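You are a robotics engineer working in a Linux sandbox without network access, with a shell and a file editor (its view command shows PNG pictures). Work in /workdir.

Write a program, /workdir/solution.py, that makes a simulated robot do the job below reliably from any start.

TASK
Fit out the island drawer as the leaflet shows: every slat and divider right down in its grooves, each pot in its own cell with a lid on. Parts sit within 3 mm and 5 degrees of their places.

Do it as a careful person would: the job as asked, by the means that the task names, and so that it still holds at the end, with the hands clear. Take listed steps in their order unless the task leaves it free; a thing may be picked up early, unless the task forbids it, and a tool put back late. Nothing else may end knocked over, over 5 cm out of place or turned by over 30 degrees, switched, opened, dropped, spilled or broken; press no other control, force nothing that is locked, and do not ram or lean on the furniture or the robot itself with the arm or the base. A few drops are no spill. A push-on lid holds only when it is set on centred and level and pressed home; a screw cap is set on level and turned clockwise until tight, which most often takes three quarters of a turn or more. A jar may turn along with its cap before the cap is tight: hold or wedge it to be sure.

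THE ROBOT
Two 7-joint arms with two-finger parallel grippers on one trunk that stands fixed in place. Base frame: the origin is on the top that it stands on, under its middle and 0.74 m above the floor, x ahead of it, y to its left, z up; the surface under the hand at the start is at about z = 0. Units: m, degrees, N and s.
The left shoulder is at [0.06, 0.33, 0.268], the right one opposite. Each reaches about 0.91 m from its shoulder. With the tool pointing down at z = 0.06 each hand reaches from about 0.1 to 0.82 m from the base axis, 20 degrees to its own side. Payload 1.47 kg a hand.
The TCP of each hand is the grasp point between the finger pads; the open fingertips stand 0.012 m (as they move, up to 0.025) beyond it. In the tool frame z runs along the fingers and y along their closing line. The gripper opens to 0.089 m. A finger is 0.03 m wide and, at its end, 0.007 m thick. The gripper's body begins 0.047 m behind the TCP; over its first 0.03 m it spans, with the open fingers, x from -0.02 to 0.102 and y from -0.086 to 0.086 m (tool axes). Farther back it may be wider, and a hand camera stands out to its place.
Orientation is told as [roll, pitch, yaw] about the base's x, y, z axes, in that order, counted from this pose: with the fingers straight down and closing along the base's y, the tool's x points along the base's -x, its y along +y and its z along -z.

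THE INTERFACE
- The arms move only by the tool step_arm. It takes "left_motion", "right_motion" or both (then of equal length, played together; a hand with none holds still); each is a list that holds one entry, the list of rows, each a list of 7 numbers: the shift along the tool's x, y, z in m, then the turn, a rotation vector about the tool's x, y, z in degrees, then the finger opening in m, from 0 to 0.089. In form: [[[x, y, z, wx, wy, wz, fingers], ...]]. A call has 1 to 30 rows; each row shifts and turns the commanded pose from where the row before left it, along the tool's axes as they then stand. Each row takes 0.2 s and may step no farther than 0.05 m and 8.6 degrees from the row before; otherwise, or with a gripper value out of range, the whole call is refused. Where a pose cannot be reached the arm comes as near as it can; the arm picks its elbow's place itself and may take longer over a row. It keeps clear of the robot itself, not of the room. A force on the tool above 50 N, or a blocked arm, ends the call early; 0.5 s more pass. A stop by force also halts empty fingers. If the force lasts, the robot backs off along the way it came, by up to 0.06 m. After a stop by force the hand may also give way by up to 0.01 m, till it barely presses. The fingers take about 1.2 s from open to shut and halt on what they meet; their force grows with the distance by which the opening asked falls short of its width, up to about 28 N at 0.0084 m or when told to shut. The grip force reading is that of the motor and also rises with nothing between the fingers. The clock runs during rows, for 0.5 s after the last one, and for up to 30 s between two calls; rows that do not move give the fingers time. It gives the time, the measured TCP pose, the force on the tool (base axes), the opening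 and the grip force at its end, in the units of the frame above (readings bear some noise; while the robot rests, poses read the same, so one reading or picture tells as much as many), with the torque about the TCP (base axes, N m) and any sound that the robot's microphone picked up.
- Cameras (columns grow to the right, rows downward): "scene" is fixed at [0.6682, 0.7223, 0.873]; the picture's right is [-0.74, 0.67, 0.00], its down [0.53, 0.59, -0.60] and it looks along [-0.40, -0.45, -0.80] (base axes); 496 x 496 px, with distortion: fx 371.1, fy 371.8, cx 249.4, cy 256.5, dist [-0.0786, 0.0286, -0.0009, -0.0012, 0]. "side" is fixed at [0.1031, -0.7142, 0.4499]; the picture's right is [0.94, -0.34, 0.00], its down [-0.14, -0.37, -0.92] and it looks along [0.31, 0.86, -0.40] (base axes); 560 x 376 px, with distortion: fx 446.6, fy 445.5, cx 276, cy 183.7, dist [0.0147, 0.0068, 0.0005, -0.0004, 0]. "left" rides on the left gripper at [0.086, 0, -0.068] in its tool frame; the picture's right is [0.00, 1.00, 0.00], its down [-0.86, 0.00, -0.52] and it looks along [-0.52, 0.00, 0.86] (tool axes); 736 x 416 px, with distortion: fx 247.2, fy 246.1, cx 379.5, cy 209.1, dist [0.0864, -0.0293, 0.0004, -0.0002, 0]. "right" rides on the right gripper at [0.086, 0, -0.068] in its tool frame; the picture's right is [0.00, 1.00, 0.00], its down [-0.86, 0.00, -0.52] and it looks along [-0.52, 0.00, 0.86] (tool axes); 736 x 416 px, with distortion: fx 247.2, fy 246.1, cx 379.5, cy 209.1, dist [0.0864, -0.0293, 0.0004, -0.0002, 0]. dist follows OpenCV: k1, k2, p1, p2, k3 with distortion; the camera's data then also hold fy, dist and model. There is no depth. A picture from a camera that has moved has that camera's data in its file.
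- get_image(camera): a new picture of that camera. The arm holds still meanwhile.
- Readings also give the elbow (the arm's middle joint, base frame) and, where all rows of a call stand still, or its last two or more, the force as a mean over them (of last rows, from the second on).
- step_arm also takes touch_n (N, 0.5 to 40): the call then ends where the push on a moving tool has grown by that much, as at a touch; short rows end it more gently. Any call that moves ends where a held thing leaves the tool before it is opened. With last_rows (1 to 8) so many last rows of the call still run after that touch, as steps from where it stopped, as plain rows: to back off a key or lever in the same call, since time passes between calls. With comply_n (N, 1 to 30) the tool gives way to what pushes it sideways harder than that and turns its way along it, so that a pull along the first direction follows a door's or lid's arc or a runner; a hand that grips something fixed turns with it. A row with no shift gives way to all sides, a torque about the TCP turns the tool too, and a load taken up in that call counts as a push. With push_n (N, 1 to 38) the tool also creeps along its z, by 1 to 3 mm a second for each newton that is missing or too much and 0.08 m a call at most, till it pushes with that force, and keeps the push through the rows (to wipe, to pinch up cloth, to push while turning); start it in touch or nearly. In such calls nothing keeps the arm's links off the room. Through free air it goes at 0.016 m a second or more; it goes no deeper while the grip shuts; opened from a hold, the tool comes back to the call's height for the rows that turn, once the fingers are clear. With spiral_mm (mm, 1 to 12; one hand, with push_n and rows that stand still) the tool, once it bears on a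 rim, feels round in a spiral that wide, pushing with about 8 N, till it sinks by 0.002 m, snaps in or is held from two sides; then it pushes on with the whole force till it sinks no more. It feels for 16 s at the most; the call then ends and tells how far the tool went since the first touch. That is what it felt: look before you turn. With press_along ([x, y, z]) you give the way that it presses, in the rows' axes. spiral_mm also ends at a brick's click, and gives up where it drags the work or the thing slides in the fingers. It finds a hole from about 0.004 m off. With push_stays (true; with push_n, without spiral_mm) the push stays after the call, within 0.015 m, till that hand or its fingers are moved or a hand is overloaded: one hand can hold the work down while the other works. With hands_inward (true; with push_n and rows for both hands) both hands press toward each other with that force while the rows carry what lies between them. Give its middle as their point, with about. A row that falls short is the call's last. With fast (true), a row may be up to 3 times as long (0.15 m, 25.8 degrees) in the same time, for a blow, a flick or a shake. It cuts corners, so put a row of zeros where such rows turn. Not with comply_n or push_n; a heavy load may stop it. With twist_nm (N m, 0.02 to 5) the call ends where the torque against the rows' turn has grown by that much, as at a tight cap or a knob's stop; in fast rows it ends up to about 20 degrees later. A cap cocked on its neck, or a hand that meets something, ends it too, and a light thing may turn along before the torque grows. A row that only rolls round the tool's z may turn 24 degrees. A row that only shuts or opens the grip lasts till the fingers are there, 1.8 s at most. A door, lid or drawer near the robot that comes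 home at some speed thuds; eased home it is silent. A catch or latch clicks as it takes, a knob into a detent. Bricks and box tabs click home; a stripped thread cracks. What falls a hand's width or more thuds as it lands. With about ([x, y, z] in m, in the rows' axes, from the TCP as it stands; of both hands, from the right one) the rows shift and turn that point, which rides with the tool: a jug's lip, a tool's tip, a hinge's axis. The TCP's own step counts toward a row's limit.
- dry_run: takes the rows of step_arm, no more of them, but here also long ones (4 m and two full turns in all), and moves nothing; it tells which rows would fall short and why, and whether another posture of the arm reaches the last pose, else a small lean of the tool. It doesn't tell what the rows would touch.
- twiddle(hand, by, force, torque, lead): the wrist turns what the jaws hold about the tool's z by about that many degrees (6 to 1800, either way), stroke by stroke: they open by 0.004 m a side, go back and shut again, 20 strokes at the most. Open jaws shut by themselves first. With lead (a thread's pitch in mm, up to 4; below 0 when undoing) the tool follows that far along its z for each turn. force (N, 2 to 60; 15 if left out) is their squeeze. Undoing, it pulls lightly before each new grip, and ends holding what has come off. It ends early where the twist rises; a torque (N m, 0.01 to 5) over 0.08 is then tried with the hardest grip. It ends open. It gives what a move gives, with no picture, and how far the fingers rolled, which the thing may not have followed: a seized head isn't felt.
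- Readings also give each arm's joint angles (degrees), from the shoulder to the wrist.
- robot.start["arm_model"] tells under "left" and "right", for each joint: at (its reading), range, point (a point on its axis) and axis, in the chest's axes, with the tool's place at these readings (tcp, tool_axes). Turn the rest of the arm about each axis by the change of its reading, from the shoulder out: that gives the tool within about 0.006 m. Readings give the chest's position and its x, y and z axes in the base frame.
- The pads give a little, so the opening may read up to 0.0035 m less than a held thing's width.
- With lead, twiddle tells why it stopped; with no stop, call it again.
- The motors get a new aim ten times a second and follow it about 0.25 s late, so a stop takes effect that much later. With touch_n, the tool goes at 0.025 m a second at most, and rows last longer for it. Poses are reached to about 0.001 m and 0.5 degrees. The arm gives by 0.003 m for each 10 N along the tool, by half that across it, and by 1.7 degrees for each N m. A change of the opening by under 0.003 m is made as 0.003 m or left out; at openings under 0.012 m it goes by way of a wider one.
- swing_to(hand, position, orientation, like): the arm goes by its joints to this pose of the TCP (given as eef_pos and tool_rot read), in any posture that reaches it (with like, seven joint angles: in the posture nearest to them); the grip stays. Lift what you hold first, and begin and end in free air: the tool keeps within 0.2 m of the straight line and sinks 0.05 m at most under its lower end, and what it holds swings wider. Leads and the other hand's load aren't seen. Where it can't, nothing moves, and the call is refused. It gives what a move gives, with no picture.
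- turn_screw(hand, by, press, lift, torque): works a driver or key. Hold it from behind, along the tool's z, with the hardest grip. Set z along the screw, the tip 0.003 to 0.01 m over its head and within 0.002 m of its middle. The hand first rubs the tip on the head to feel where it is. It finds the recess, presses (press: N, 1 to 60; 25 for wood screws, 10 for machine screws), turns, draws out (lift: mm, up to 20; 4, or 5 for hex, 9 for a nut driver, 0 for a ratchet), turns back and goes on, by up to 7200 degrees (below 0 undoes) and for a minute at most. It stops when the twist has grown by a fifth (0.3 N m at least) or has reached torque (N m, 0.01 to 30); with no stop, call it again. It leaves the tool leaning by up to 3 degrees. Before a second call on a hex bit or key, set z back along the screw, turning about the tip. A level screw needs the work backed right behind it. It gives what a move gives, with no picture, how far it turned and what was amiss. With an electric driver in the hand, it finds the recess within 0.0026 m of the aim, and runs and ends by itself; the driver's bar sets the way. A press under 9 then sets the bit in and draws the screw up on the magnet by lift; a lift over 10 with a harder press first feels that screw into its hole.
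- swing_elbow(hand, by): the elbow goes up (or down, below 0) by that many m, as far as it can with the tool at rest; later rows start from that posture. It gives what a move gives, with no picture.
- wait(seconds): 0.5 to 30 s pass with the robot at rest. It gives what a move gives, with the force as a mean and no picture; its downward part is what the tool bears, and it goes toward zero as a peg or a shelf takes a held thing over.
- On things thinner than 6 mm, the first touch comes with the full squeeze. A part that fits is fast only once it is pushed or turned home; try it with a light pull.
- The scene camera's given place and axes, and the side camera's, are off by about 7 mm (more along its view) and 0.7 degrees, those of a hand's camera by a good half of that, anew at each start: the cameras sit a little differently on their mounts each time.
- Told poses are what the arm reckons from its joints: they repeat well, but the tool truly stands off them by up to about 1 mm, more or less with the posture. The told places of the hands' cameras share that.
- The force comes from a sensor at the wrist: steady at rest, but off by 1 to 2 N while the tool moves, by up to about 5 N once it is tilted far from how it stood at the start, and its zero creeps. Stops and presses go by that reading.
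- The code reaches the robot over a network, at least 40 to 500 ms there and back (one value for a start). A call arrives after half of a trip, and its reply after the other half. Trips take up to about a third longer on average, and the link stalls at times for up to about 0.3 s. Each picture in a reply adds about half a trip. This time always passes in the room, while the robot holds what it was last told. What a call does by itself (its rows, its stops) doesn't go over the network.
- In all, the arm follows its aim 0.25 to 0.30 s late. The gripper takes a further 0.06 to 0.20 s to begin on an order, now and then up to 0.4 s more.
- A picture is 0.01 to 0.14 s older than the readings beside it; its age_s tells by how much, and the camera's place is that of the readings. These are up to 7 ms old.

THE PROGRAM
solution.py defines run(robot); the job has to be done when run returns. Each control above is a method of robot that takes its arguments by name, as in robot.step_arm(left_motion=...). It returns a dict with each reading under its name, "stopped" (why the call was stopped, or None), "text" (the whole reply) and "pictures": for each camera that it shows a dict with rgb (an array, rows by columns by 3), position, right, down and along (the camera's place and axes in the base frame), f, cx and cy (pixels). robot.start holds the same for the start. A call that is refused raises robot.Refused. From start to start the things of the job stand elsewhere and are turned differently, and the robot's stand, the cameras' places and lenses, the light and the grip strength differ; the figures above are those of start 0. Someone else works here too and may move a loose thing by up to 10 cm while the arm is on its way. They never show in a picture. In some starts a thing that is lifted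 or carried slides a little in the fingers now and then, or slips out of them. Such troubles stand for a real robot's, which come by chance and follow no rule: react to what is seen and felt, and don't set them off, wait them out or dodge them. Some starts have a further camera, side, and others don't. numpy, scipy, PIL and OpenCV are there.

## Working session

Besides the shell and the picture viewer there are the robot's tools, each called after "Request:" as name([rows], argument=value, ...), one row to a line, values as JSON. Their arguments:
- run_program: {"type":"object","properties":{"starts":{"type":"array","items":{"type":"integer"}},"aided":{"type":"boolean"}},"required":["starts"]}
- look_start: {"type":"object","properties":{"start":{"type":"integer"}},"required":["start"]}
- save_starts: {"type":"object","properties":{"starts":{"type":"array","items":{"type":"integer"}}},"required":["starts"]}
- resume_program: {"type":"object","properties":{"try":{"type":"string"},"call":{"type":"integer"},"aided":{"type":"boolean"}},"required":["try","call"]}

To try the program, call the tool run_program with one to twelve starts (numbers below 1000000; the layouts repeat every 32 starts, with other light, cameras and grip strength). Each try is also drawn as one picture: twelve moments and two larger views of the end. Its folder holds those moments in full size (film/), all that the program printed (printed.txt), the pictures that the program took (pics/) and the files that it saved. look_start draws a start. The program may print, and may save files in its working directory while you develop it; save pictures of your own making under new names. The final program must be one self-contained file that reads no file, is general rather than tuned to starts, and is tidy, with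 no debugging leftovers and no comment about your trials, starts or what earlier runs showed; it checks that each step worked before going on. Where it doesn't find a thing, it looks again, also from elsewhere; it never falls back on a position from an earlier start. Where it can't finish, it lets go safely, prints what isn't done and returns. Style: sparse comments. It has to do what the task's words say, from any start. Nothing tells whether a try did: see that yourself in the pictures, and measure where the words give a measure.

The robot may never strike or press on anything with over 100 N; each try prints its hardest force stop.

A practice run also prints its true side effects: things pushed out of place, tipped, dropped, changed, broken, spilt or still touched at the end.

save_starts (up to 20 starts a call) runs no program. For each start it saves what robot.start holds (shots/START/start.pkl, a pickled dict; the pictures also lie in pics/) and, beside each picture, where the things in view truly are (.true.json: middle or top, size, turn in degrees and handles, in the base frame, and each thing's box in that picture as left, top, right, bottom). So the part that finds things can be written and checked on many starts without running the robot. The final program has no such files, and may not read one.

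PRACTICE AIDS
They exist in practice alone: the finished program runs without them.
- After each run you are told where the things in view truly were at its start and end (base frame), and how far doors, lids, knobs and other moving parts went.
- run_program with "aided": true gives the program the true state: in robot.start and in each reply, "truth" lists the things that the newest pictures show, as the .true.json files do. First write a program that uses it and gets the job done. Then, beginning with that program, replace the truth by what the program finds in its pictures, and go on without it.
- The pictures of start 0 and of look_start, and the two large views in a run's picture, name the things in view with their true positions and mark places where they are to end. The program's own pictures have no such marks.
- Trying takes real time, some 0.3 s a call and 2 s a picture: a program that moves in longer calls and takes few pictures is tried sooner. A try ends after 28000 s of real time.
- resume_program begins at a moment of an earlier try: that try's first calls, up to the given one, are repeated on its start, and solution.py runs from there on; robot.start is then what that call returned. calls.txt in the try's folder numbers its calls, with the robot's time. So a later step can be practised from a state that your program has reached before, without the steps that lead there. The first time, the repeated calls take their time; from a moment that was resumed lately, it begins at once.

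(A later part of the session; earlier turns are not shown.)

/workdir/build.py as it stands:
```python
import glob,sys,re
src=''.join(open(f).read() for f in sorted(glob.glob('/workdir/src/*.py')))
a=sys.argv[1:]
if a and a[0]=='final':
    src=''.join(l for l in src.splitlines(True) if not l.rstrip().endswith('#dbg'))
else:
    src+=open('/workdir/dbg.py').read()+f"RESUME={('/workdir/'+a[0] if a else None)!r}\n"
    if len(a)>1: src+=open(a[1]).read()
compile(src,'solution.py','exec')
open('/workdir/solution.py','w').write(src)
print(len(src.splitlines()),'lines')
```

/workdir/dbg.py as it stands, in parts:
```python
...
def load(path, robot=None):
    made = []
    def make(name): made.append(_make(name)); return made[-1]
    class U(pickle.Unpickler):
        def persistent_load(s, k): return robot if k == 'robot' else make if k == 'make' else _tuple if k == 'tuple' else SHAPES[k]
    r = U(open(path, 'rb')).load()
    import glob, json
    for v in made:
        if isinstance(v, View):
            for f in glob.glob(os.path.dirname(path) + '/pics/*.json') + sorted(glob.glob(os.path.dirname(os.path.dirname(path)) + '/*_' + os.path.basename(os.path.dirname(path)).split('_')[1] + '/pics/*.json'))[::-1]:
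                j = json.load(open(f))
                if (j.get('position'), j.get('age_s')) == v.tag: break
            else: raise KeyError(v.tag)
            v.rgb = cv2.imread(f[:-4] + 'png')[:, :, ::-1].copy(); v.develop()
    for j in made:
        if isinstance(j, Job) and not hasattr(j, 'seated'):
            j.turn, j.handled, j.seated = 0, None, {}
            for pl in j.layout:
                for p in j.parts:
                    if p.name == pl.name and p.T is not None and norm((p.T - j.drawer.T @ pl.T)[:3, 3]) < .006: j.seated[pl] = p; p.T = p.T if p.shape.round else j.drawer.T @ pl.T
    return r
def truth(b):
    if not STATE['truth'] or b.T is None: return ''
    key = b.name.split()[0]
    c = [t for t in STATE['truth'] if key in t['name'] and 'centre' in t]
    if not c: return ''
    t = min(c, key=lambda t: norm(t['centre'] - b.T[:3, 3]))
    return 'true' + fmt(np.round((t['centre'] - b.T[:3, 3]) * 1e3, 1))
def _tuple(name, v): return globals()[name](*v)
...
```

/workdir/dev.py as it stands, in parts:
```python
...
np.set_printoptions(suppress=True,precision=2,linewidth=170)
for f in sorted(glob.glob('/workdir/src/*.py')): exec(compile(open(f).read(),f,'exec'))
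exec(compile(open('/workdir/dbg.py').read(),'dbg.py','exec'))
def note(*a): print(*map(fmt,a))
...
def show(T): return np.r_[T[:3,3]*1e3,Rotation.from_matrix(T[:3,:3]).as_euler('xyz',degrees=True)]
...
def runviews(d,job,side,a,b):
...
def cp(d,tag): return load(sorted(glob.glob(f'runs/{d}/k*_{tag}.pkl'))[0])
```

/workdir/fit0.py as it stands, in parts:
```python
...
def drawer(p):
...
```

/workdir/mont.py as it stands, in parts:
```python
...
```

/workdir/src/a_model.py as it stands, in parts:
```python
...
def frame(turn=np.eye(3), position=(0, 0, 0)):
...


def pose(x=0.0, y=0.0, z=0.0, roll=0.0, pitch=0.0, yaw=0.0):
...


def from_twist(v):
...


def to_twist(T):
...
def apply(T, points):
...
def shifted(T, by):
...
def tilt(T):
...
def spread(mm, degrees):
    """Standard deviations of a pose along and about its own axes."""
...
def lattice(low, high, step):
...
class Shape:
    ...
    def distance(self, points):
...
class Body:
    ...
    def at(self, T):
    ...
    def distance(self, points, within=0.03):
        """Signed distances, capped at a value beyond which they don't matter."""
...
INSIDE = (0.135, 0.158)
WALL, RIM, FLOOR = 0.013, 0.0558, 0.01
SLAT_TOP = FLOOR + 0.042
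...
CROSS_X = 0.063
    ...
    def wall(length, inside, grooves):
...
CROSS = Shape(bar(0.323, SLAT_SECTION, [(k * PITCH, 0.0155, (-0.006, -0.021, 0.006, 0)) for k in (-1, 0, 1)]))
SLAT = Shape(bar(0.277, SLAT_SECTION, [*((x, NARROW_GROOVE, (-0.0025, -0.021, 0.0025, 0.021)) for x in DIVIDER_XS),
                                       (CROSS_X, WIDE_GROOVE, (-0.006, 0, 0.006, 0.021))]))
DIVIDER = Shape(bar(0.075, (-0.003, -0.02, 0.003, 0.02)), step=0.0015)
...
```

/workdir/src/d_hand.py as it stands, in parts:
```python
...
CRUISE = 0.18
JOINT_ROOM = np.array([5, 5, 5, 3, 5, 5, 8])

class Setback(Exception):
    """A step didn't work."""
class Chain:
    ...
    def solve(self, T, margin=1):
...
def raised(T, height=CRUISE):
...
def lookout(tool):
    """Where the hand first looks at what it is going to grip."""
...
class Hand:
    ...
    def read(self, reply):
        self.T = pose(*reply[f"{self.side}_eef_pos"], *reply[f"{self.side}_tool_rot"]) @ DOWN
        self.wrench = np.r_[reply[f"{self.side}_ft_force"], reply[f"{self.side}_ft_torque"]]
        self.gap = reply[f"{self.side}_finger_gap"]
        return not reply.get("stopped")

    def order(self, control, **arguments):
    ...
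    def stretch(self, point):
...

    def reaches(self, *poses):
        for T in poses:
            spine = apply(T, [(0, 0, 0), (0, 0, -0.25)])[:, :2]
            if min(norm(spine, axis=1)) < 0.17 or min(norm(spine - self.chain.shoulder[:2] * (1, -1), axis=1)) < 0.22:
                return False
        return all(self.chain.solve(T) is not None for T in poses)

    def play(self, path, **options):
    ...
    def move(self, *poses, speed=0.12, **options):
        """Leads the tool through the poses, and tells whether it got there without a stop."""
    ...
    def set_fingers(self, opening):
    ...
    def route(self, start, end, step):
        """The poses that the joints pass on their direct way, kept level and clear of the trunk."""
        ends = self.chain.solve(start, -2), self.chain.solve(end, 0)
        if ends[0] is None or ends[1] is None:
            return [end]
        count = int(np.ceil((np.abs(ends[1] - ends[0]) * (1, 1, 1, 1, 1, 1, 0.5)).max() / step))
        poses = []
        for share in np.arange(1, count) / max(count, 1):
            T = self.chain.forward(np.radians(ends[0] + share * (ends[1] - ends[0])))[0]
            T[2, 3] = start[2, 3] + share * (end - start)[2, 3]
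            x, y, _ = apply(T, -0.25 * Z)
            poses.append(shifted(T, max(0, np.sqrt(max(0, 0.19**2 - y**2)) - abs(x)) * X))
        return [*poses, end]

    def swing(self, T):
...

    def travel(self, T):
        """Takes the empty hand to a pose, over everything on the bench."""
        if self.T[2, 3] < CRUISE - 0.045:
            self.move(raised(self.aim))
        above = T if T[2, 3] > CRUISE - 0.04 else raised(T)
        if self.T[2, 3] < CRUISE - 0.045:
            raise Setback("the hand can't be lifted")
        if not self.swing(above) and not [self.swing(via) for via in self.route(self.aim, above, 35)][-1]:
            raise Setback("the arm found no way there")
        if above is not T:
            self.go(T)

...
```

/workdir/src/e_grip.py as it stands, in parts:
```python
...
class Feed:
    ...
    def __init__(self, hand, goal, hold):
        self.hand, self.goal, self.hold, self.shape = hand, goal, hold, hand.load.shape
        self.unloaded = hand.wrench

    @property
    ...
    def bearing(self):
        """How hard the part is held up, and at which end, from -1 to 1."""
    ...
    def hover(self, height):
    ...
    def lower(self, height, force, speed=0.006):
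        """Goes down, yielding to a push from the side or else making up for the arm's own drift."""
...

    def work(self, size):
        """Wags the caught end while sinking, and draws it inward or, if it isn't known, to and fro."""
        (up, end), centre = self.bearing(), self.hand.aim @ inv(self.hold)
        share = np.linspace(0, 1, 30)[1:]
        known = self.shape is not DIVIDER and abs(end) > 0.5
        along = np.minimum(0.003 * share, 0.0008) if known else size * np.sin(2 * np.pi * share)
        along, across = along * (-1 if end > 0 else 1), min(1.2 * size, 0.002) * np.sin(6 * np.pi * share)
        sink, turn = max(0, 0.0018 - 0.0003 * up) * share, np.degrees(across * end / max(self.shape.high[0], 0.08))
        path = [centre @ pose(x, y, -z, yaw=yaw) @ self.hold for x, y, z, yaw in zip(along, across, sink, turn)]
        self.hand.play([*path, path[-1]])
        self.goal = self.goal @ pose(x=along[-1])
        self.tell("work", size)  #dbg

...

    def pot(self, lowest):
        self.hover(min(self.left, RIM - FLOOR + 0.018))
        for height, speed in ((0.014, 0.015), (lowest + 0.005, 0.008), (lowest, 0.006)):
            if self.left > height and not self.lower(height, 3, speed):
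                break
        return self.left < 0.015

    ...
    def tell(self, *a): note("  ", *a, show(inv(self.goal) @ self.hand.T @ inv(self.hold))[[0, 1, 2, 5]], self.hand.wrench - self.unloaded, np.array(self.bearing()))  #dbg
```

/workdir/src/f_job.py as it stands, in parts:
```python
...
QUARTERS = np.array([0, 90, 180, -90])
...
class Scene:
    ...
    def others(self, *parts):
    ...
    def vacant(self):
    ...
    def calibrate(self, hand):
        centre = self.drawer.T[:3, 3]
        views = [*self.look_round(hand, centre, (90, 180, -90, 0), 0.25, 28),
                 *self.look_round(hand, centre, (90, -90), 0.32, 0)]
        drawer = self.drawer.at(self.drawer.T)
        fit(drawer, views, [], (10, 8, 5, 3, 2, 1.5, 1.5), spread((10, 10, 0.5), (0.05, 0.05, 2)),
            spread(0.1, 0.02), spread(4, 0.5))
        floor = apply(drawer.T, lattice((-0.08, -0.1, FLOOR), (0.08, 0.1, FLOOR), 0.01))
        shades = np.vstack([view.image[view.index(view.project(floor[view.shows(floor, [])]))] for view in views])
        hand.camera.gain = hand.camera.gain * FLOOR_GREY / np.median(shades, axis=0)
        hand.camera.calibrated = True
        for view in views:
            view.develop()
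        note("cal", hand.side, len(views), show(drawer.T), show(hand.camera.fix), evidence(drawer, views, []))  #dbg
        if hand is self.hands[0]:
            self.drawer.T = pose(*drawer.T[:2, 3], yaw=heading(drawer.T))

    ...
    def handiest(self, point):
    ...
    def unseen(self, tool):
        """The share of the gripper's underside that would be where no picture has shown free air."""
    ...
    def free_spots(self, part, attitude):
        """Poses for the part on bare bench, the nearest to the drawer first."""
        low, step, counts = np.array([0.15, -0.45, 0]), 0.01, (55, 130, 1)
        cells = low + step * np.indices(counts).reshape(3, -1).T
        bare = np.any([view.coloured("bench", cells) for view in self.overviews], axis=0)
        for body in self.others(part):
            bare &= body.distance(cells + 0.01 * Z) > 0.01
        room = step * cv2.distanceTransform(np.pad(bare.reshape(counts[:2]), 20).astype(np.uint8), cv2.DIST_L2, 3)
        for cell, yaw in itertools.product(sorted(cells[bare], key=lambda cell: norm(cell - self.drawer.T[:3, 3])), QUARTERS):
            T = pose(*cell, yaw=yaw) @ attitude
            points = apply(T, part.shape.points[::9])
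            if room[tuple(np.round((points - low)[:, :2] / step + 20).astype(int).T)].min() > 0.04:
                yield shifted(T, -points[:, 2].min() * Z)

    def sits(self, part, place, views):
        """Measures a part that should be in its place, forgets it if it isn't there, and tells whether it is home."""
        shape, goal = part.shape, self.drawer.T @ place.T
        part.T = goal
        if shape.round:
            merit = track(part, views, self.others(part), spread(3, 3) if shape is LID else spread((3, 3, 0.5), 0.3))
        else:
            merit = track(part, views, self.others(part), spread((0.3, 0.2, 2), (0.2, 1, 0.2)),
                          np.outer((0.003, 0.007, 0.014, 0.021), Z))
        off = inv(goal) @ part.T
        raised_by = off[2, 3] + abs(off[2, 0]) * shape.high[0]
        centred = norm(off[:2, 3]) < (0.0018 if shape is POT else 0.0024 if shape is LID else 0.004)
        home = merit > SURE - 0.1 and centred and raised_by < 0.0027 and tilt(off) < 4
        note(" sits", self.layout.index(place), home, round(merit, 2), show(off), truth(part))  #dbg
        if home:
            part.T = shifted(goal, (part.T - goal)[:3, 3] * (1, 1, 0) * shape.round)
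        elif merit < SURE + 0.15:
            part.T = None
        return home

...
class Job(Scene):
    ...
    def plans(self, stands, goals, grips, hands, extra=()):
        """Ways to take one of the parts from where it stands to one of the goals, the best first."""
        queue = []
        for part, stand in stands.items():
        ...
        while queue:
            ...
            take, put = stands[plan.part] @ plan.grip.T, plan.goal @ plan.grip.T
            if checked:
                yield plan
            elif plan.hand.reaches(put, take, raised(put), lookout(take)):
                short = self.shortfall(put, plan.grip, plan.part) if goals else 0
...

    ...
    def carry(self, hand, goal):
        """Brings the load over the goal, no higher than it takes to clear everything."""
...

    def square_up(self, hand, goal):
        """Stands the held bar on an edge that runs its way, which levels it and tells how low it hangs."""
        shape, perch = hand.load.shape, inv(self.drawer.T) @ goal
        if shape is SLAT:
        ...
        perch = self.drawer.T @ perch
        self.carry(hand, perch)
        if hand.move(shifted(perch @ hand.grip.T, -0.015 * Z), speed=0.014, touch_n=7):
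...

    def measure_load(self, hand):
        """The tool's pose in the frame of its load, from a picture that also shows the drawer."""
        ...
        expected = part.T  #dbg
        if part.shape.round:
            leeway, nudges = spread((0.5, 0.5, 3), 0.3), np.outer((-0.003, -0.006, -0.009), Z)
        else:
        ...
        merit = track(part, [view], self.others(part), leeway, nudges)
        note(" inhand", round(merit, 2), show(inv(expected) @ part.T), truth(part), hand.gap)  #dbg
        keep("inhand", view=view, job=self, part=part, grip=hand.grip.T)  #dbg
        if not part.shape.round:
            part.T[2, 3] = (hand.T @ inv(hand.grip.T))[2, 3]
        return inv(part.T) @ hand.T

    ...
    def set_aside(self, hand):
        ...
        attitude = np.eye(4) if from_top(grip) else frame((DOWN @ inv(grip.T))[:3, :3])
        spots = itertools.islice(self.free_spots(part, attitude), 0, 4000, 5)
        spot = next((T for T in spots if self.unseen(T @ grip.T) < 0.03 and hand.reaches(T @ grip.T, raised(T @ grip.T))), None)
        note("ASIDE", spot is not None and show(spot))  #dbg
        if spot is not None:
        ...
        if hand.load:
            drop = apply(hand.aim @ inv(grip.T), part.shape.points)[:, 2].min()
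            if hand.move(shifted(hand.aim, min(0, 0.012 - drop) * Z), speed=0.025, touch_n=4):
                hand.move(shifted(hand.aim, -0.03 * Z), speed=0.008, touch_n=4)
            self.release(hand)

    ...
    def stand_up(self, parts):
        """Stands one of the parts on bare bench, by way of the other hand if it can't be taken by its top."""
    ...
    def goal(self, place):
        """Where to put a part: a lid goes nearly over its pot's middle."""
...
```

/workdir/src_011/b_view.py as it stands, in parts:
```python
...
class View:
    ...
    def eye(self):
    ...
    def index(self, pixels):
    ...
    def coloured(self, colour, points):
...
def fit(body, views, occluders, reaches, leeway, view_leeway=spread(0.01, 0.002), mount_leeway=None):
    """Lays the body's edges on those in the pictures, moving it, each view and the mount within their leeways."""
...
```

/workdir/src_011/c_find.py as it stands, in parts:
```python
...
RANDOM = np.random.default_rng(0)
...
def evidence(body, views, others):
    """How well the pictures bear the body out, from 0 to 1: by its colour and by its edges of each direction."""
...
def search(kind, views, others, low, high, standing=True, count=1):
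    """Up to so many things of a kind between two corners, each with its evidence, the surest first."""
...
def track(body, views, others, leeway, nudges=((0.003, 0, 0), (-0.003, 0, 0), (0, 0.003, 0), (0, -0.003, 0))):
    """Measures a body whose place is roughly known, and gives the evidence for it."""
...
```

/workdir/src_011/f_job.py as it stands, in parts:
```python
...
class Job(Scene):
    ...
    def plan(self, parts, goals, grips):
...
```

View /tmp/a.png

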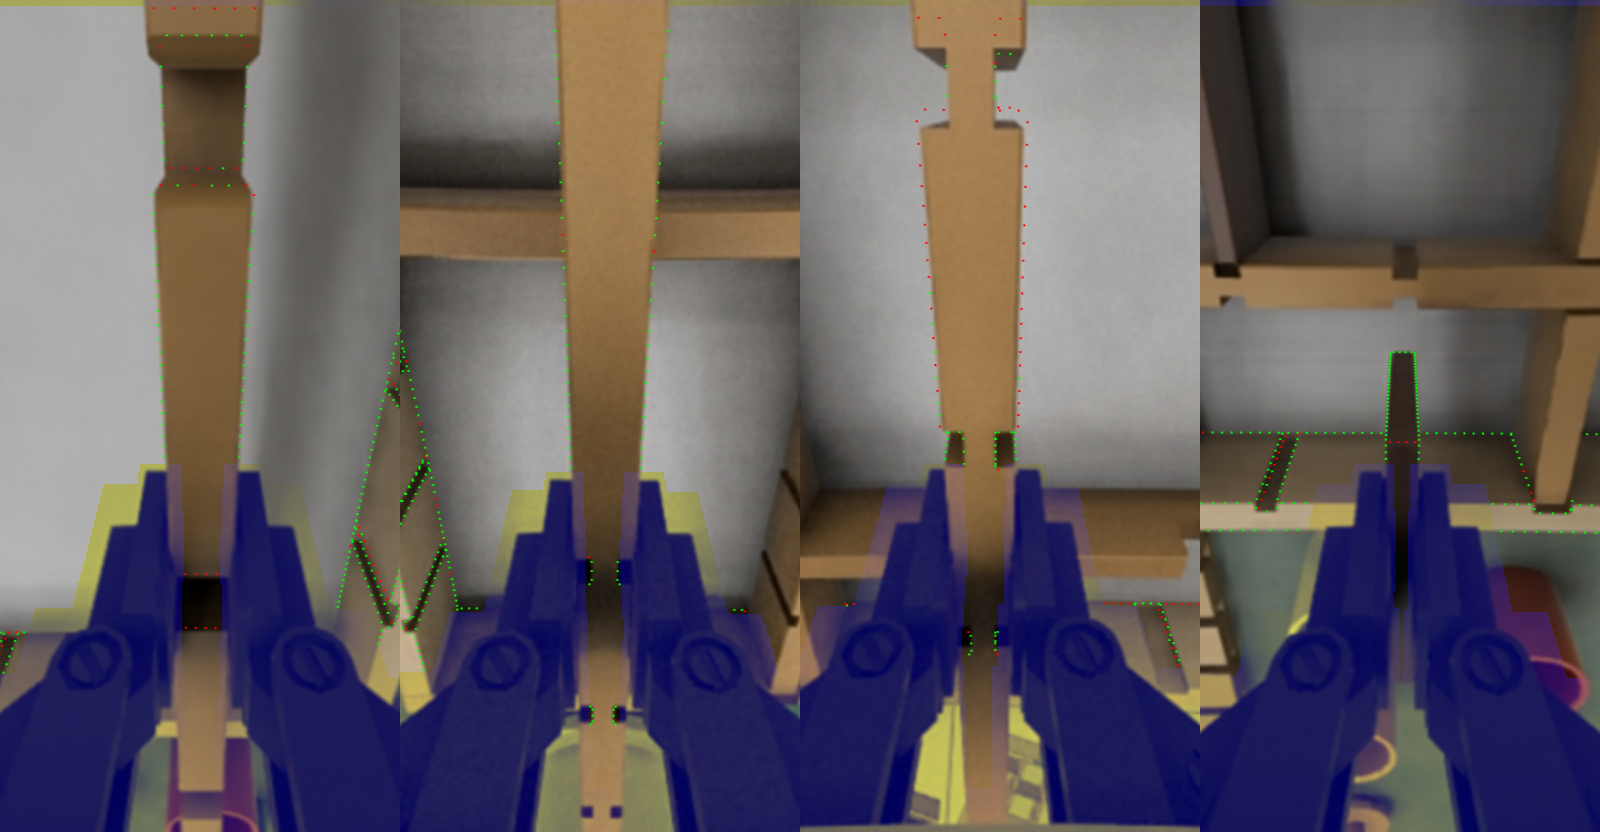

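```bash
cd /workdir && cat > ed.py <<'E'
def sub(f,a,b):
    f='/workdir/src/'+{'a':'a_model','b':'b_view','c':'c_find','d':'d_hand','e':'e_grip','f':'f_job'}[f]+'.py'
    s=open(f).read(); assert s.count(a)==1,(f,s.count(a),a); open(f,'w').write(s.replace(a,b))
def cut(f,a,b,new):
    f='/workdir/src/'+{'a':'a_model','b':'b_view','c':'c_find','d':'d_hand','e':'e_grip','f':'f_job'}[f]+'.py'
    s=open(f).read(); assert s.count(a)==1,(f,s.count(a),a); i=s.index(a); j=s.index(b,i+1) if b else len(s); open(f,'w').write(s[:i]+new+s[j:])
E
python3 - <<'E'
from ed import *
sub('d',"JOINT_ROOM = np.array([5, 5, 5, 3, 5, 5, 8])","JOINT_ROOM = np.array([5, 5, 5, 3, 5, 5, 15])")
sub('d','''        self.gap = reply[f"{self.side}_finger_gap"]\n''','''        self.gap, self.wrist = reply[f"{self.side}_finger_gap"], reply[f"{self.side}_joint angles"][6]\n''')
sub('d','''    def reaches(self, *poses):\n''','''    def reaches(self, *poses):\n        """Tells whether the tool can go straight from one of the poses to the other."""\n''')
sub('d','''        return all(self.chain.solve(T) is not None for T in poses)\n''','''        postures = list(itertools.takewhile(lambda joints: joints is not None, map(self.chain.solve, poses)))
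        return len(postures) == len(poses) and np.ptp(postures, axis=0).max() < 120\n''')
sub('d','''            return [end]\n''','''            return [end]\n        ends[0][6] += 360 * round((self.wrist - ends[0][6]) / 360)\n''')
cut('d','    def travel(','        if not self.swing(above)','''    def travel(self, T):
        """Takes the hand to a pose by its joints, over everything on the bench."""
        if self.T[2, 3] < CRUISE - 0.045 and not self.move(raised(self.aim)):
            self.order(self.robot.swing_elbow, hand=self.side, by=0.15)
            if not self.move(raised(self.aim)) and self.T[2, 3] < CRUISE - 0.045 and not self.swing(raised(self.aim)):
                raise Setback("the hand can't be lifted")
        above = T if T[2, 3] > CRUISE - 0.04 else raised(T)
''')
cut('e','    def work(','    def pot(','''    def work(self, count):
        """Wags the caught end and leaves it a little aside, drawing it inward or, if it isn't known, to and fro."""
        (up, end), centre = self.bearing(), self.hand.aim @ inv(self.hold)
        share, size = np.linspace(0, 1, 30)[1:], 0.001 + 0.0005 * count
        known = self.shape is not DIVIDER and abs(end) > 0.5
        along = np.minimum(0.003 * share, 0.0008) if known else size * np.sin(2 * np.pi * share)
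        aside = (-1) ** count * RANDOM.uniform(0.0003, 0.0008) * known
        across = min(1.2 * size, 0.0018) * np.sin(6 * np.pi * share) + (aside - self.aside) * share
        sink, turn = max(0.0005, 0.0018 - 0.0003 * up - known) * share, np.degrees(across * end / max(self.shape.high[0], 0.08))
        steps = [pose(-np.copysign(1, end) * x, y, yaw=yaw) for x, y, yaw in zip(along, across, turn)]
        path = [shifted(centre @ step @ self.hold, -z * Z) for step, z in zip(steps, sink)]
        self.hand.play([*path, path[-1]])
        self.goal, self.aside = self.goal @ steps[-1], aside
        self.tell("work", size)  #dbg

    def bar(self):
        """Goes by small steps till both ends are in their grooves: a caught end soon turns the bar in the fingers."""
        self.hover(min(self.left, RIM - FLOOR + 0.007))
        self.lower(min(self.left, RIM - FLOOR + 0.001), 5)
        catches, clear = 0, 1
        while clear < 8:
            if clear < 3 or self.left > SLAT_TOP - FLOOR - 0.003:
                free = self.lower(self.left - (0.003 if clear else 0.0015), 5)
            else:
                free = self.lower(-0.004, 5 + 2 * catches, 0.012)
            if self.left < 0.0018:
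                return True
            clear += 1
            if not free or self.bearing()[0] > 0.6:
                if catches == 4:
                    break
                self.work(catches)
                catches, clear = catches + 1, 0
        return False

''')
sub('e',"        self.unloaded = hand.wrench\n","        self.unloaded, self.aside = hand.wrench, 0\n")
sub('f',"spread((10, 10, 0.5), (0.05, 0.05, 2))","spread((10, 10, 0.005), (0.001, 0.001, 2))")
cut('f','        shape, perch = hand.load.shape, inv','        self.carry(hand, perch)','        perch = self.perch(hand, hand.load.shape, goal)\n')
sub('f','    def square_up(','''    def perch(self, hand, shape, goal):
        """The pose of a bar standing on a wall or slat that runs its way, beside its goal."""
        T = inv(self.drawer.T) @ goal
        if shape is SLAT:
            T[1, 3] = (INSIDE[1] + WALL / 2) * (1 if T[1, 3] > -0.01 and hand.side == "left" else -1)
        elif not shape.round:
            T[0, 3] = CROSS_X if shape is DIVIDER else INSIDE[0] + WALL / 2
        T[2, 3] = (SLAT_TOP if shape is DIVIDER else RIM) - shape.low[2]
        return self.drawer.T @ T

    def square_up(''')
sub('f','"""Stands the held bar on an edge that runs its way, which','"""Stands the held bar on its perch, which')
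sub('f','''            elif plan.hand.reaches(put, take, raised(put), lookout(take)):''','''            elif plan.hand.reaches(put, raised(put), perch) and plan.hand.reaches(take, lookout(take)):''')
sub('f','''            if checked:\n''','''            perch = self.perch(plan.hand, plan.part.shape, plan.goal) @ plan.grip.T if goals else put\n            if checked:\n''')
cut('f','''        if part.shape.round:
            leeway, nudges''','        note(" inhand"','''        others, depth = self.others(part), 0.3 if part.shape is DIVIDER else 3
        if part.shape.round:
            merit = track(part, [view], others, spread((0.5, 0.5, 3), 0.3), np.outer((-0.003, -0.006, -0.009), Z))
        else:
            leeway, gripped = spread((1, 0.5, depth), (0.2, 0.1, 0.3)), part.T
            merit = track(part, [view], others, leeway, (0.0015 * Z, -0.0015 * Z))
            slid = part.at(gripped)
            if track(slid, [view], others, leeway, np.outer(np.arange(-0.012, 0.013, 0.002), part.T[:3, 0])) > merit + 0.15:
                part.T = slid.T
''')
E
python3 build.py
cat > t15.py <<'E'
from dev import *
import dev,re
class R:
    def __init__(s,v): s.v=v
for s in (10,11,13,23):
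    d=f'runs/013_start{s}';j=cp(f'013_start{s}','cp0')['job']
    old={}
    for h in j.hands:
        vs=runviews(d,j,h.side,2 if h.side=='left' else 1,8 if h.side=='left' else 7) if os.path.exists(d+'/pics/000_left.png') else runviews(d,j,h.side,1 if h.side=='left' else 0,7 if h.side=='left' else 6)
        dr=j.drawer.at(j.drawer.T);f0=show(h.camera.fix)
        fit(dr,vs,[],(5,3,2,1.5,1.5),spread((10,10,.005),(.001,.001,2)),spread(.1,.02),spread(4,.5))
        print(s,h.side,len(vs),show(dr.T),show(h.camera.fix)-f0,round(evidence(dr,vs,[]),2));old[h.side]=h.camera.fix
        if h.side=='left': D=dr.T
    for f in sorted(glob.glob(d+'/k*_inhand.pkl')):
        e=load(f);jj=e['job'];p=e['part']
        if p.shape.round: continue
        l=[l for l in open(d+'/log.txt') if l.startswith(f"{int(f.split('/')[-1][1:5])}  inhand")][0]
        true=p.T[:3,3]+np.array(re.search(r'true\[(.*?)\]',l)[1].split(),float)/1e3
        h=[h for h in jj.hands if h.load][0];h.camera.fix=old[h.side];jj.drawer.T=D;e['view'].fix=np.eye(4);h.look=lambda:e['view']
        got=[];dev.keep=lambda *a,**k:0;dev.note=lambda *a:got.append((a,p.T.copy()))
        jj.measure_load(h);a,T=got[0]
        true=true+D[:3,3]-np.array([.37 if s==13 else .32,.25,0])
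        print('  ',p.name[:5],a[1],a[2][:3],'err',(T[:3,:3].T@(T[:3,3]-true))*1e3)
E
python3 t15.py
```

```text
1561 lines
10 left 6 [321.44 250.01  -0.     0.    -0.    -0.02] [-0.1   0.9  -1.09  0.04  0.02 -0.01] 0.95
10 right 6 [319.89 250.58  -0.     0.    -0.     0.15] [ 0.01  0.25 -0.32  0.01 -0.01  0.01] 0.95
   cross 0.75 [ 0.35 -0.26  0.08] err [ 0.09 -0.32 -0.31]
   groov 0.95 [-0.29 -0.58 -0.37] err [-0.4 -0.4 -0.2]
   groov 0.95 [-0.56 -0.   -0.46] err [-0.26 -0.64 -0.57]
11 left 6 [320.37 249.48  -0.    -0.    -0.     0.13] [ 0.07  0.37 -0.47  0.01 -0.01 -0.  ] 0.95
11 right 6 [320.73 249.06  -0.    -0.    -0.     0.12] [ 0.08 -0.06  0.   -0.01 -0.03  0.07] 0.94
   cross 0.69 [-0.49  0.3   0.06] err [-0.22  0.57 -0.07]
   cross 0.72 [-0.51  0.17  0.08] err [-0.24  0.47 -0.35]
   groov 0.99 [-0.12 -0.26  0.03] err [ 0.57  0.46 -0.05]
   groov 0.99 [-0.53 -0.09 -0.37] err [ 0.31  0.65 -0.42]
   groov 0.94 [ 0.07  0.05 -0.18] err [-0.5   0.39 -0.84]
   divid 0.95 [ 0.61  0.37 -0.01] err [0.63 0.11 0.52]
   divid 0.93 [-0.45 -0.16 -0.03] err [-1.11 -0.07 -0.49]
   divid 0.9 [ 0.64  0.01 -0.02] err [ 1.16  0.16 -0.44]
   divid 0.87 [ 0.87 -0.59  0.  ] err [ 0.63 -0.26  0.29]
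   divid 0.78 [-6.09  0.28 -0.01] err [-2.56  0.54 -1.68]
13 left 6 [370.28 249.58  -0.    -0.     0.     0.09] [ 0.04  0.51 -0.68  0.02 -0.   -0.01] 0.95
13 right 6 [369.89 249.29  -0.    -0.     0.     0.2 ] [-0.01  0.31 -0.51  0.    0.01 -0.04] 0.95
   cross 0.74 [-0.1   0.17  0.44] err [ 1.06 -0.27  0.24]
   groov 0.99 [-0.36 -0.1   0.42] err [ 0.22 -0.22  0.43]
   groov 0.95 [-0.23  0.04  0.51] err [-0.12  0.58  0.03]
   groov 0.94 [0.22 0.25 0.08] err [-0.48 -0.21 -0.7 ]
   divid 0.92 [0.79 0.12 0.01] err [ 1.24 -0.38 -0.42]
   divid 0.96 [-0.11  0.09  1.46] err [-0.76 -0.45  0.97]
   divid 0.92 [0.48 0.11 0.02] err [ 1.63 -0.47 -0.28]
   divid 0.81 [-0.67 -0.18 -0.01] err [-1.15 -0.41 -0.35]
   divid 0.89 [1.44 0.23 1.53] err [0.26 0.29 0.94]
23 left 6 [320.02 250.38  -0.     0.     0.    -0.04] [-0.05  0.23 -0.29  0.01  0.01 -0.02] 0.95
23 right 6 [319.64 250.25  -0.     0.     0.    -0.12] [-0.07  0.07 -0.05  0.01  0.02 -0.03] 0.96
   cross 0.74 [0.49 0.27 0.42] err [-0.18  0.18  0.44]
   groov 0.99 [ 0.19 -0.34 -0.14] err [ 0.17 -0.29 -0.22]
   groov 0.99 [ 0.27 -0.03  0.49] err [ 0.64 -0.39 -0.34]
   groov 0.95 [-0.44  0.05 -0.2 ] err [-0.79 -0.28 -0.48]
   divid 0.95 [ 0.26  0.37 -0.02] err [ 0.01 -0.4   0.61]
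   divid 0.92 [-0.75 -0.28 -0.  ] err [-1.19  0.29 -0.15]
   divid 0.85 [-1.13  0.05  0.01] err [-1.67 -0.36  0.17]
   divid 0.94 [ 0.92 -0.13  0.  ] err [ 2.07  0.06 -0.41]
   divid 0.87 [ 1.19 -0.02  0.  ] err [ 0.85  0.18 -0.13]
```

```bash
cd /workdir && python3 -c "
import json,glob
for t in json.load(open(glob.glob('/workdir/shots/0/pics/*scene*.true.json')[0]))['things'][4:11:3]: print(t)" | cut -c1-200; awk '$1>=374 && $1<=402' runs/013_start11/log.txt | cut -c1-140; sed -i "s/return 'true' + fmt(np.round((t\['centre'\] - b.T\[:3, 3\]) \* 1e3, 1))/return 'true' + fmt(np.round((t['centre'] - b.T[:3, 3]) * 1e3, 1)) + (f\" tilt{t['tilt']}\" if t.get('tilt') else '')/" dbg.py; grep -n "tilt{" dbg.py | wc -l; sed -i "s/print('  ',p.name.*/if p.shape is DIVIDER: sg=np.sign(e['grip'][0,0]);print('  ',a[1],round(a[2][0]*sg,2),'err',round((T[:3,:3].T@(T[:3,3]-true))[0]*1e3*sg,2),end='|')/; s/^        print(s,h.side.*;old/        old/" t15.py; python3 t15.py
```

```text
{'name': 'walnut divider', 'centre': [0.21, 0.015, 0.024], 'size': [0.075, 0.006, 0.04], 'yaw': 0.0, 'tilt': 0, 'foot_top_z': [0.004, 0.044], 'box': [199, 198, 220, 219]}
{'name': 'walnut divider', 'centre': [0.21, -0.111, 0.024], 'size': [0.075, 0.006, 0.04], 'yaw': 0.0, 'tilt': 0, 'foot_top_z': [0.004, 0.044], 'box': [176, 178, 197, 198]}
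{'name': 'oak pot lid', 'centre': [0.295, -0.253, 0.013], 'size': [0.054, 0.054, 0.026], 'yaw': -116.0, 'tilt': 0, 'foot_top_z': [0.0, 0.026], 'box': [136, 176, 152, 188]}
377  hover 0.83 [2.49 1.94 0.04 -0 -0 0.15] true[-2.3 0.2 0]
380  hover 0.72 [2.35 1.41 0.01 -0.01 -0 -1] true[-2.2 0.7 0]
383  grip 0.006 [-0.51 -0.24 -0.33]
388  touch -1.9 [0.9 2.4 1.1 0 -0.01 0.04]
391  inhand 0.92 [-4.19 0.37 -0 -0.02 0 0.08] true[0.2 1.2 1.1] 0.006
393    lower 47 1 [-0.12 -0.23 46.6 -0.03] [-0.2 -0.2 0 0.02 -0.03 0.01] [-0.7 0.53]
394    lower 44 1 [0.38 0.56 43.4 -0.03] [-0.1 0 0.1 -0.01 -0.02 0.01] [-0.6 -0.27]
395    lower 40 1 [-0.02 -0.13 40.5 -0.03] [0 -0.1 0.1 0.01 0 0.01] [-0.6 0.27]
396    lower 37 1 [-0.37 -0.33 37.9 -0.03] [-0.3 -0.4 0.4 0.02 -0.03 0.01] [-0.3 0.53]
398    lower -4 0 [-0.52 -0.23 -1.8 -0.03] [-0.1 0 0.3 0.01 -0.01 0.02] [-0.4 0.27]
1
   0.95 -0.61 err -0.63|   0.93 -0.45 err -1.11|   0.9 -0.64 err -1.16|   0.87 -0.87 err -0.63|   0.78 -6.09 err -2.56|   0.92 -0.79 err -1.24|   0.96 -0.11 err -0.76|   0.92 -0.48 err -1.63|   0.81 -0.67 err -1.15|   0.89 -1.44 err -0.26|   0.95 -0.26 err -0.01|   0.92 -0.75 err -1.19|   0.85 -1.13 err -1.67|   0.94 -0.92 err -2.07|   0.87 -1.19 err -0.85|
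```

```bash
cd /workdir && python3 - <<'E'
from ed import *
sub('f','''        elif not shape.round:
            T[0, 3] = CROSS_X if shape is DIVIDER else INSIDE[0] + WALL / 2
''','''        elif not shape.round:
            T[:2, 3] = (CROSS_X, 0.85 * T[1, 3]) if shape is DIVIDER else (INSIDE[0] + WALL / 2, 0)
''')
sub('f','''        if not part.shape.round:
            part.T[2, 3] = (hand.T''','''        if part.shape is DIVIDER:
            part.T = shifted(part.T, 0.0008 * hand.T[:3, 0])  # the one end in view looks short
        if not part.shape.round:
            part.T[2, 3] = (hand.T''')
s=open('dbg.py').read()
s=s.replace("    for j in made:\n","    for j in made:\n        if isinstance(j, Hand) and not hasattr(j, 'wrist'): j.wrist = 0\n",1)
s+='''
DROPS = {}
_carry = Job.carry
def _dropping_carry(job, hand, goal):
    k = job.layout.index(job.vacant()[0]) if job.vacant() else -1
    spec = DROPS.pop(k, None)
    if spec is None: return _carry(job, hand, goal)
    part = hand.load
    if len(spec) == 1:
        go = hand.go
        def cutgo(*poses, **o):
            if len(poses) > 1:
                i = spec[0] * (len(poses) - 1); a, b = poses[int(i)], poses[int(i) + 1]
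                poses = (*poses[:int(i) + 1], a @ from_twist(to_twist(inv(a) @ b) * (i % 1)))
            go(*poses, **o)
        hand.go = cutgo
        try: _carry(job, hand, goal)
        finally: del hand.go
    else:
        x, y, z, roll, pitch = spec
        _carry(job, hand, frame(part.T[:3, :3], (x, y, z)))
        hand.go(hand.aim @ pose(roll=roll, pitch=pitch))
    part.T, hand.load = hand.T @ inv(hand.grip.T), None
    hand.set_fingers(hand.grip.width + 0.02)
    note('TEST DROP', k, show(part.T))
    raise Setback('test drop')
Job.carry = _dropping_carry
'''
open('dbg.py','w').write(s)
E
cat > t16.py <<'E'
from dev import *
import dev
j=cp('013_start23','cp0')['job']
class Done(Exception): pass
def stop(*a): raise Done
j.clear_for=stop
for name,T in (('grooved slat',pose(.33,.72,.006,roll=90,yaw=10)),('cross slat',pose(.33,.25,.062,roll=-90,yaw=10)),('grooved slat',pose(.33,.72,.021,roll=180,yaw=10)),('divider',pose(.5,-.12,.003,roll=90,yaw=40)),('divider',pose(.3,.25,.013,roll=-90,yaw=100)),
   ('red pot',pose(.3,.25,.037,pitch=90,yaw=30)),('red pot',pose(.3,.25,.037,pitch=180)),('lid',pose(.3,.25,.022,pitch=180)),('lid',pose(.3,.25,.0245,pitch=144,yaw=70)),('red pot',pose(.55,-.35,.027))):
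    p=[p for p in j.parts if p.name==name][0];old=p.T;p.T=T;t=time.time()
    try: j.stand_up([p])
    except Done: pass
    except Setback as e: print(name,e)
    print('   ',round(time.time()-t,1),end='');t=time.time();s=list(itertools.islice(j.free_spots(p,np.eye(4)),0,4000,5));print(' spots',len(s),show(s[0]),round(time.time()-t,1))
    p.T=old
E
python3 t16.py
```

```text
HANDOVER grooved slat left [330.0 720.0 6 90.0 0 10] [330.0 720.0 24.9 -0 0 10.0] 0.042 [370.0 0 240.0 30.0 0 0] [-70.3 0 19.2 0 -24.0 0]
    0.7 spots 10 [ 640. -120.   21.    0.    0.   90.] 0.4
HANDOVER cross slat left [330.0 250.0 62.0 -90.0 0 10] [330.0 250.0 80.9 -0 0 10.0] 0.042 [370.0 0 240.0 -45.0 0 180.0] [-70.3 0 19.2 0 -24.0 0]
    0.7Traceback (most recent call last):
  File "/workdir/t16.py", line 13, in <module>
    print('   ',round(time.time()-t,1),end='');t=time.time();s=list(itertools.islice(j.free_spots(p,np.eye(4)),0,4000,5));print(' spots',len(s),show(s[0]),round(time.time()-t,1))
                                                                                                                                                     ~^^^
IndexError: list index out of range
```

```bash
cd /workdir && cat > t17.py <<'E'
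from dev import *
ims=[]
for s in (23,13,10):
    j=cp(f'013_start{s}','cp0')['job']
    low,step,counts=np.array([0.0,-0.6,0]),0.005,(160,320,1)
    cells=low+step*np.indices(counts).reshape(3,-1).T
    bare=np.any([v.coloured('bench',cells) for v in j.overviews],axis=0)
    im=np.repeat((bare*200).astype(np.uint8)[:,None],3,1)
    for b in j.others(): im[b.distance(cells+0.01*Z)<0.001]=(0,0,255)
    im[(np.abs(np.round(cells[:,:2]*10)-cells[:,:2]*10)<.01).any(1)]//=2
    ims.append(im.reshape(160,320,3)[::-1,::-1])
cv2.imwrite('/tmp/a.png',np.hstack(ims))
E
python3 t17.py
```

```text
(no output)
```

View /tmp/a.png

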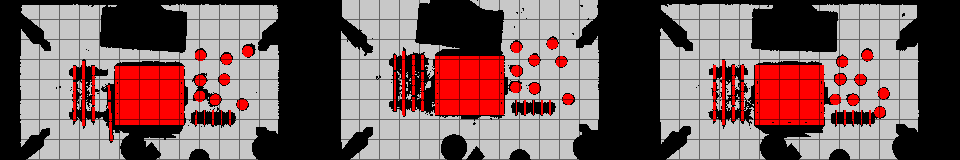

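```bash
cd /workdir && python3 - <<'E'
from ed import *
cut('f','''        low, step, counts = np.array([0.15''','    def sits(','''        low, step, counts = np.array([0.15, -0.45, 0]), 0.005, (110, 260, 1)
        cells = low + step * np.indices(counts).reshape(3, -1).T
        bare = np.any([view.coloured("bench", cells) for view in self.overviews], axis=0)
        for body in self.others(part):
            bare &= body.distance(cells + 0.01 * Z) > 0.01
        bare = cv2.medianBlur(np.pad(bare.reshape(counts[:2]), 40).astype(np.uint8), 5)
        room = step * cv2.distanceTransform(bare, cv2.DIST_L2, 3)
        spots = sorted(lattice(cells[0], cells[-1], 0.025), key=lambda spot: norm(spot - self.drawer.T[:3, 3]))
        for spot, yaw in itertools.product(spots, QUARTERS):
            T = pose(*spot, yaw=yaw) @ attitude
            points = apply(T, part.shape.points[::9])
            if room[tuple(np.round((points - low)[:, :2] / step + 40).astype(int).T)].min() > 0.035:
                yield shifted(T, -points[:, 2].min() * Z)

''')
sub('f','''        spots = itertools.islice(self.free_spots(part, attitude), 0, 4000, 5)
        spot = next((T for T in spots if self.unseen(T @ grip.T) < 0.03 and hand.reaches(T @ grip.T, raised(T @ grip.T))), None)
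''','''        spot = next((T for T in self.free_spots(part, attitude) if hand.stretch(T[:3, 3]) < 0.62
                     and self.unseen(T @ grip.T) < 0.03 and hand.reaches(T @ grip.T, raised(T @ grip.T, 0.25))), None)
''')
E
sed -i 's/s=list(itertools.islice(j.free_spots(p,np.eye(4)),0,4000,5));print(. spots.,len(s),show(s\[0\])/s=list(j.free_spots(p,np.eye(4)));print(" spots",len(s),[next((show(T)[[0,1,5]] for T in s if h.stretch(T[:3,3])<.62),None) for h in j.hands]/' t16.py; python3 t16.py
```

```text
HANDOVER grooved slat left [330.0 720.0 6 90.0 0 10] [330.0 720.0 24.9 -0 0 10.0] 0.042 [370.0 0 240.0 30.0 0 0] [-70.3 0 19.2 0 -24.0 0]
    0.7 spots 96 [array([323.41, 695.58,   0.  ]), array([ 620.68, -126.25,   90.  ])] 0.3
HANDOVER cross slat left [330.0 250.0 62.0 -90.0 0 10] [330.0 250.0 80.9 -0 0 10.0] 0.042 [370.0 0 240.0 -45.0 0 180.0] [-70.3 0 19.2 0 -24.0 0]
    0.7 spots 36 [array([348.18, 695.58,   0.  ]), None] 0.3
HANDOVER grooved slat left [330.0 720.0 21.0 180.0 0 10] [330.0 720.0 47.4 -0 0 10] 0.012 [370.0 0 240.0 90.0 0 0] [-34.7 0 20.8 0 12.0 0]
    0.6 spots 96 [array([323.41, 695.58,   0.  ]), array([ 620.68, -126.25,   90.  ])] 0.3
HANDOVER divider right [500.0 -120.0 3 90.0 0 40.0] [500.0 -120.0 18.5 0 -0 -50.0] 0.075 [370.0 0 240.0 45.0 0 180.0] [0 0 26.2 0 0 0]
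    0.3 spots 924 [array([571.14, 546.15,   0.  ]), array([595.91, -26.63,  90.  ])] 0.3
HANDOVER divider left [300.0 250.0 13.0 -90.0 0 100.0] [300.0 250.0 28.5 0 0 -170.0] 0.075 [370.0 0 240.0 -45.0 0 180.0] [0 0 26.2 0 0 0]
    0.5 spots 924 [array([571.14, 546.15,   0.  ]), array([595.91, -26.63,  90.  ])] 0.3
HANDOVER red pot left [300.0 250.0 37.0 -30.0 90.0 0] [291.3 245.0 49.4 0 -0 30.0] 0.054 [370.0 0 240.0 0 45.0 -90.0] [0 0 36.4 0 0 0]
    0.4 spots 708 [array([571.14, 571.06,   0.  ]), array([595.91, -76.44,   0.  ])] 0.3
HANDOVER red pot left [300.0 250.0 37.0 180.0 0 180.0] [300.0 250.0 59.4 -0 0 150.0] 0.054 [370.0 0 240.0 90.0 30.0 -0] [0 0 36.4 0 0 0]
    0.8 spots 708 [array([571.14, 571.06,   0.  ]), array([595.91, -76.44,   0.  ])] 0.3
HANDOVER lid left [300.0 250.0 22.0 180.0 0 180.0] [300.0 250.0 38.5 -0 0 150.0] 0.0534 [370.0 0 240.0 90.0 30.0 -0] [0 0 25.8 0 0 105.0]
    1.1 spots 718 [array([571.14, 571.06,   0.  ]), array([595.91, -76.44,   0.  ])] 0.3
HANDOVER lid left [300.0 250.0 24.5 -180.0 36.0 -110.0] [299.9 249.6 40.0 0 -9 -110.0] 0.0534 [370.0 0 240.0 0 60.0 -90.0] [0 0 25.8 0 0 90.0]
    0.7 spots 718 [array([571.14, 571.06,   0.  ]), array([595.91, -76.44,   0.  ])] 0.3
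RESTAGE red pot right [550.0 -350.0 27.0 0 0 0] [0 0 36.4 0 0 -60.0]
    0.1 spots 708 [array([571.14, 571.06,   0.  ]), array([595.91, -76.44,   0.  ])] 0.3/workdir/t16.py:10: UserWarning: Gimbal lock detected. Setting third angle to zero since it is not possible to uniquely determine all angles.
  try: j.stand_up([p])
```

```bash
cd /workdir && python3 - <<'E'
from ed import *
sub('f','"""Poses for the part on bare bench, the nearest to the drawer first."""','"""Poses for the part on bare bench, the nearest to the drawer first, and last on the drawer\'s inner side wall."""')
sub('f','''        spots = sorted(lattice(cells[0], cells[-1], 0.025), key=lambda spot: norm(spot - self.drawer.T[:3, 3]))
        for spot, yaw in itertools.product(spots, QUARTERS):''','''        centre = self.drawer.T[:3, 3]
        spots = [spot for spot in lattice(cells[0], cells[-1], 0.025) if self.handiest(centre).stretch(spot) < 0.66]
        for spot, yaw in itertools.product(sorted(spots, key=lambda spot: norm(spot - centre)), QUARTERS):''')
sub('f','''                yield shifted(T, -points[:, 2].min() * Z)
''','''                yield shifted(T, -points[:, 2].min() * Z)
        for yaw in (0, 180) if part.shape in (SLAT, CROSS) and tilt(attitude) < 1 else ():
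            yield self.drawer.T @ pose(0, -np.sign(centre[1]) * (INSIDE[1] + WALL / 2), RIM + part.shape.high[2], yaw=yaw)
''')
sub('f','''            drop = apply(hand.aim @ inv(grip.T), part.shape.points)[:, 2].min()
            if hand.move(shifted(hand.aim, min(0, 0.012 - drop) * Z), speed=0.025, touch_n=4):
                hand.move(shifted(hand.aim, -0.03 * Z), speed=0.008, touch_n=4)
''','''            hand.move(shifted(hand.aim, -hand.aim[2, 3] * Z), speed=0.014, touch_n=4)
''')
sub('f',"min() > 0.035:","min() > 0.03:")
E
cat > x3.py <<'E'
DROPS.update({0: (0.3, 0.25, 0.16, 30, 0), 1: (0.33, 0.75, 0.12, 30, 0), 4: (0.4, 0.72, 0.12, 25, 0), 9: (0.45, 0.72, 0.12, 0, 50), 13: (0.45, 0.72, 0.16, 0, 70)})
E
python3 build.py runs/013_start11/k0067_cp0.pkl x3.py
```

```text
1595 lines
```

Request:
resume_program(try="013_start11", call=67, aided=true)

```text
start 11: the program ran to its end; ended at 1967 s after 997 calls; force stops 0; side effects: none; picture: runs/014_start11/film.png
truly, at the start (base frame, m): cross slat middle [0.332, 0.577, 0.025], turned 0.0 degrees; grooved slat middle [0.33, 0.485, 0.025], turned 0.0 degrees; grooved slat middle [0.33, 0.531, 0.025], turned -180.0 degrees; grooved slat middle [0.33, 0.623, 0.025], turned 0.0 degrees; walnut divider middle [0.21, 0.015, 0.024], turned 0.0 degrees; walnut divider middle [0.21, -0.027, 0.024], turned 0.0 degrees; walnut divider middle [0.21, -0.069, 0.024], turned 0.0 degrees; walnut divider middle [0.21, -0.111, 0.024], turned 0.0 degrees; walnut divider middle [0.21, -0.153, 0.024], turned 0.0 degrees; blue spice pot middle [0.407, -0.127, 0.027], turned -77.0 degrees; oak pot lid middle [0.295, -0.274, 0.013], turned -82.0 degrees; white spice pot middle [0.307, 0.008, 0.027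], turned -93.0 degrees; oak pot lid middle [0.472, -0.262, 0.013], turned 34.0 degrees; red spice pot middle [0.39, -0.025, 0.027], turned -78.0 degrees; oak pot lid middle [0.486, 0.002, 0.013], turned -93.0 degrees; yellow spice pot middle [0.3, -0.085, 0.027], turned -85.0 degrees
truly, at the end (base frame, m): cross slat middle [0.383, 0.25, 0.031], turned 90.0 degrees; grooved slat middle [0.32, 0.169, 0.031], turned 0.0 degrees; grooved slat middle [0.321, 0.25, 0.031], turned 0.0 degrees; grooved slat middle [0.32, 0.332, 0.031], turned 0.0 degrees; walnut divider middle [0.33, 0.128, 0.03], turned -90.0 degrees; walnut divider middle [0.232, 0.127, 0.03], turned 90.0 degrees; walnut divider middle [0.232, 0.374, 0.03], turned 90.0 degrees; walnut divider middle [0.33, 0.372, 0.03], turned 90.0 degrees; walnut divider middle [0.282, 0.209, 0.03], turned 90.0 degrees; blue spice pot middle [0.422, 0.373, 0.037], turned 169.0 degrees; oak pot lid middle [0.422, 0.291, 0.07], turned -81.0 degrees; white spice pot middle [0.422, 0.291, 0.037], turned -92.0 degrees; oak pot lid middle [0.424, 0.128, 0.07], turned 34.0 degrees; red spice pot middle [0.421, 0.209, 0.037], turned -166.0 degrees; oak pot lid middle [0.421, 0.374, 0.07], turned -101.0 degrees; yellow spice pot middle [0.423, 0.128, 0.037], turned -86.0 degrees
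cross slat: test drop
grooved slat: test drop
divider: test drop
blue pot: test drop
blue pot: the fingers met something
blue pot: the fingers met something
blue pot: the fingers met something
lid: test drop
The drawer is fitted out.
```

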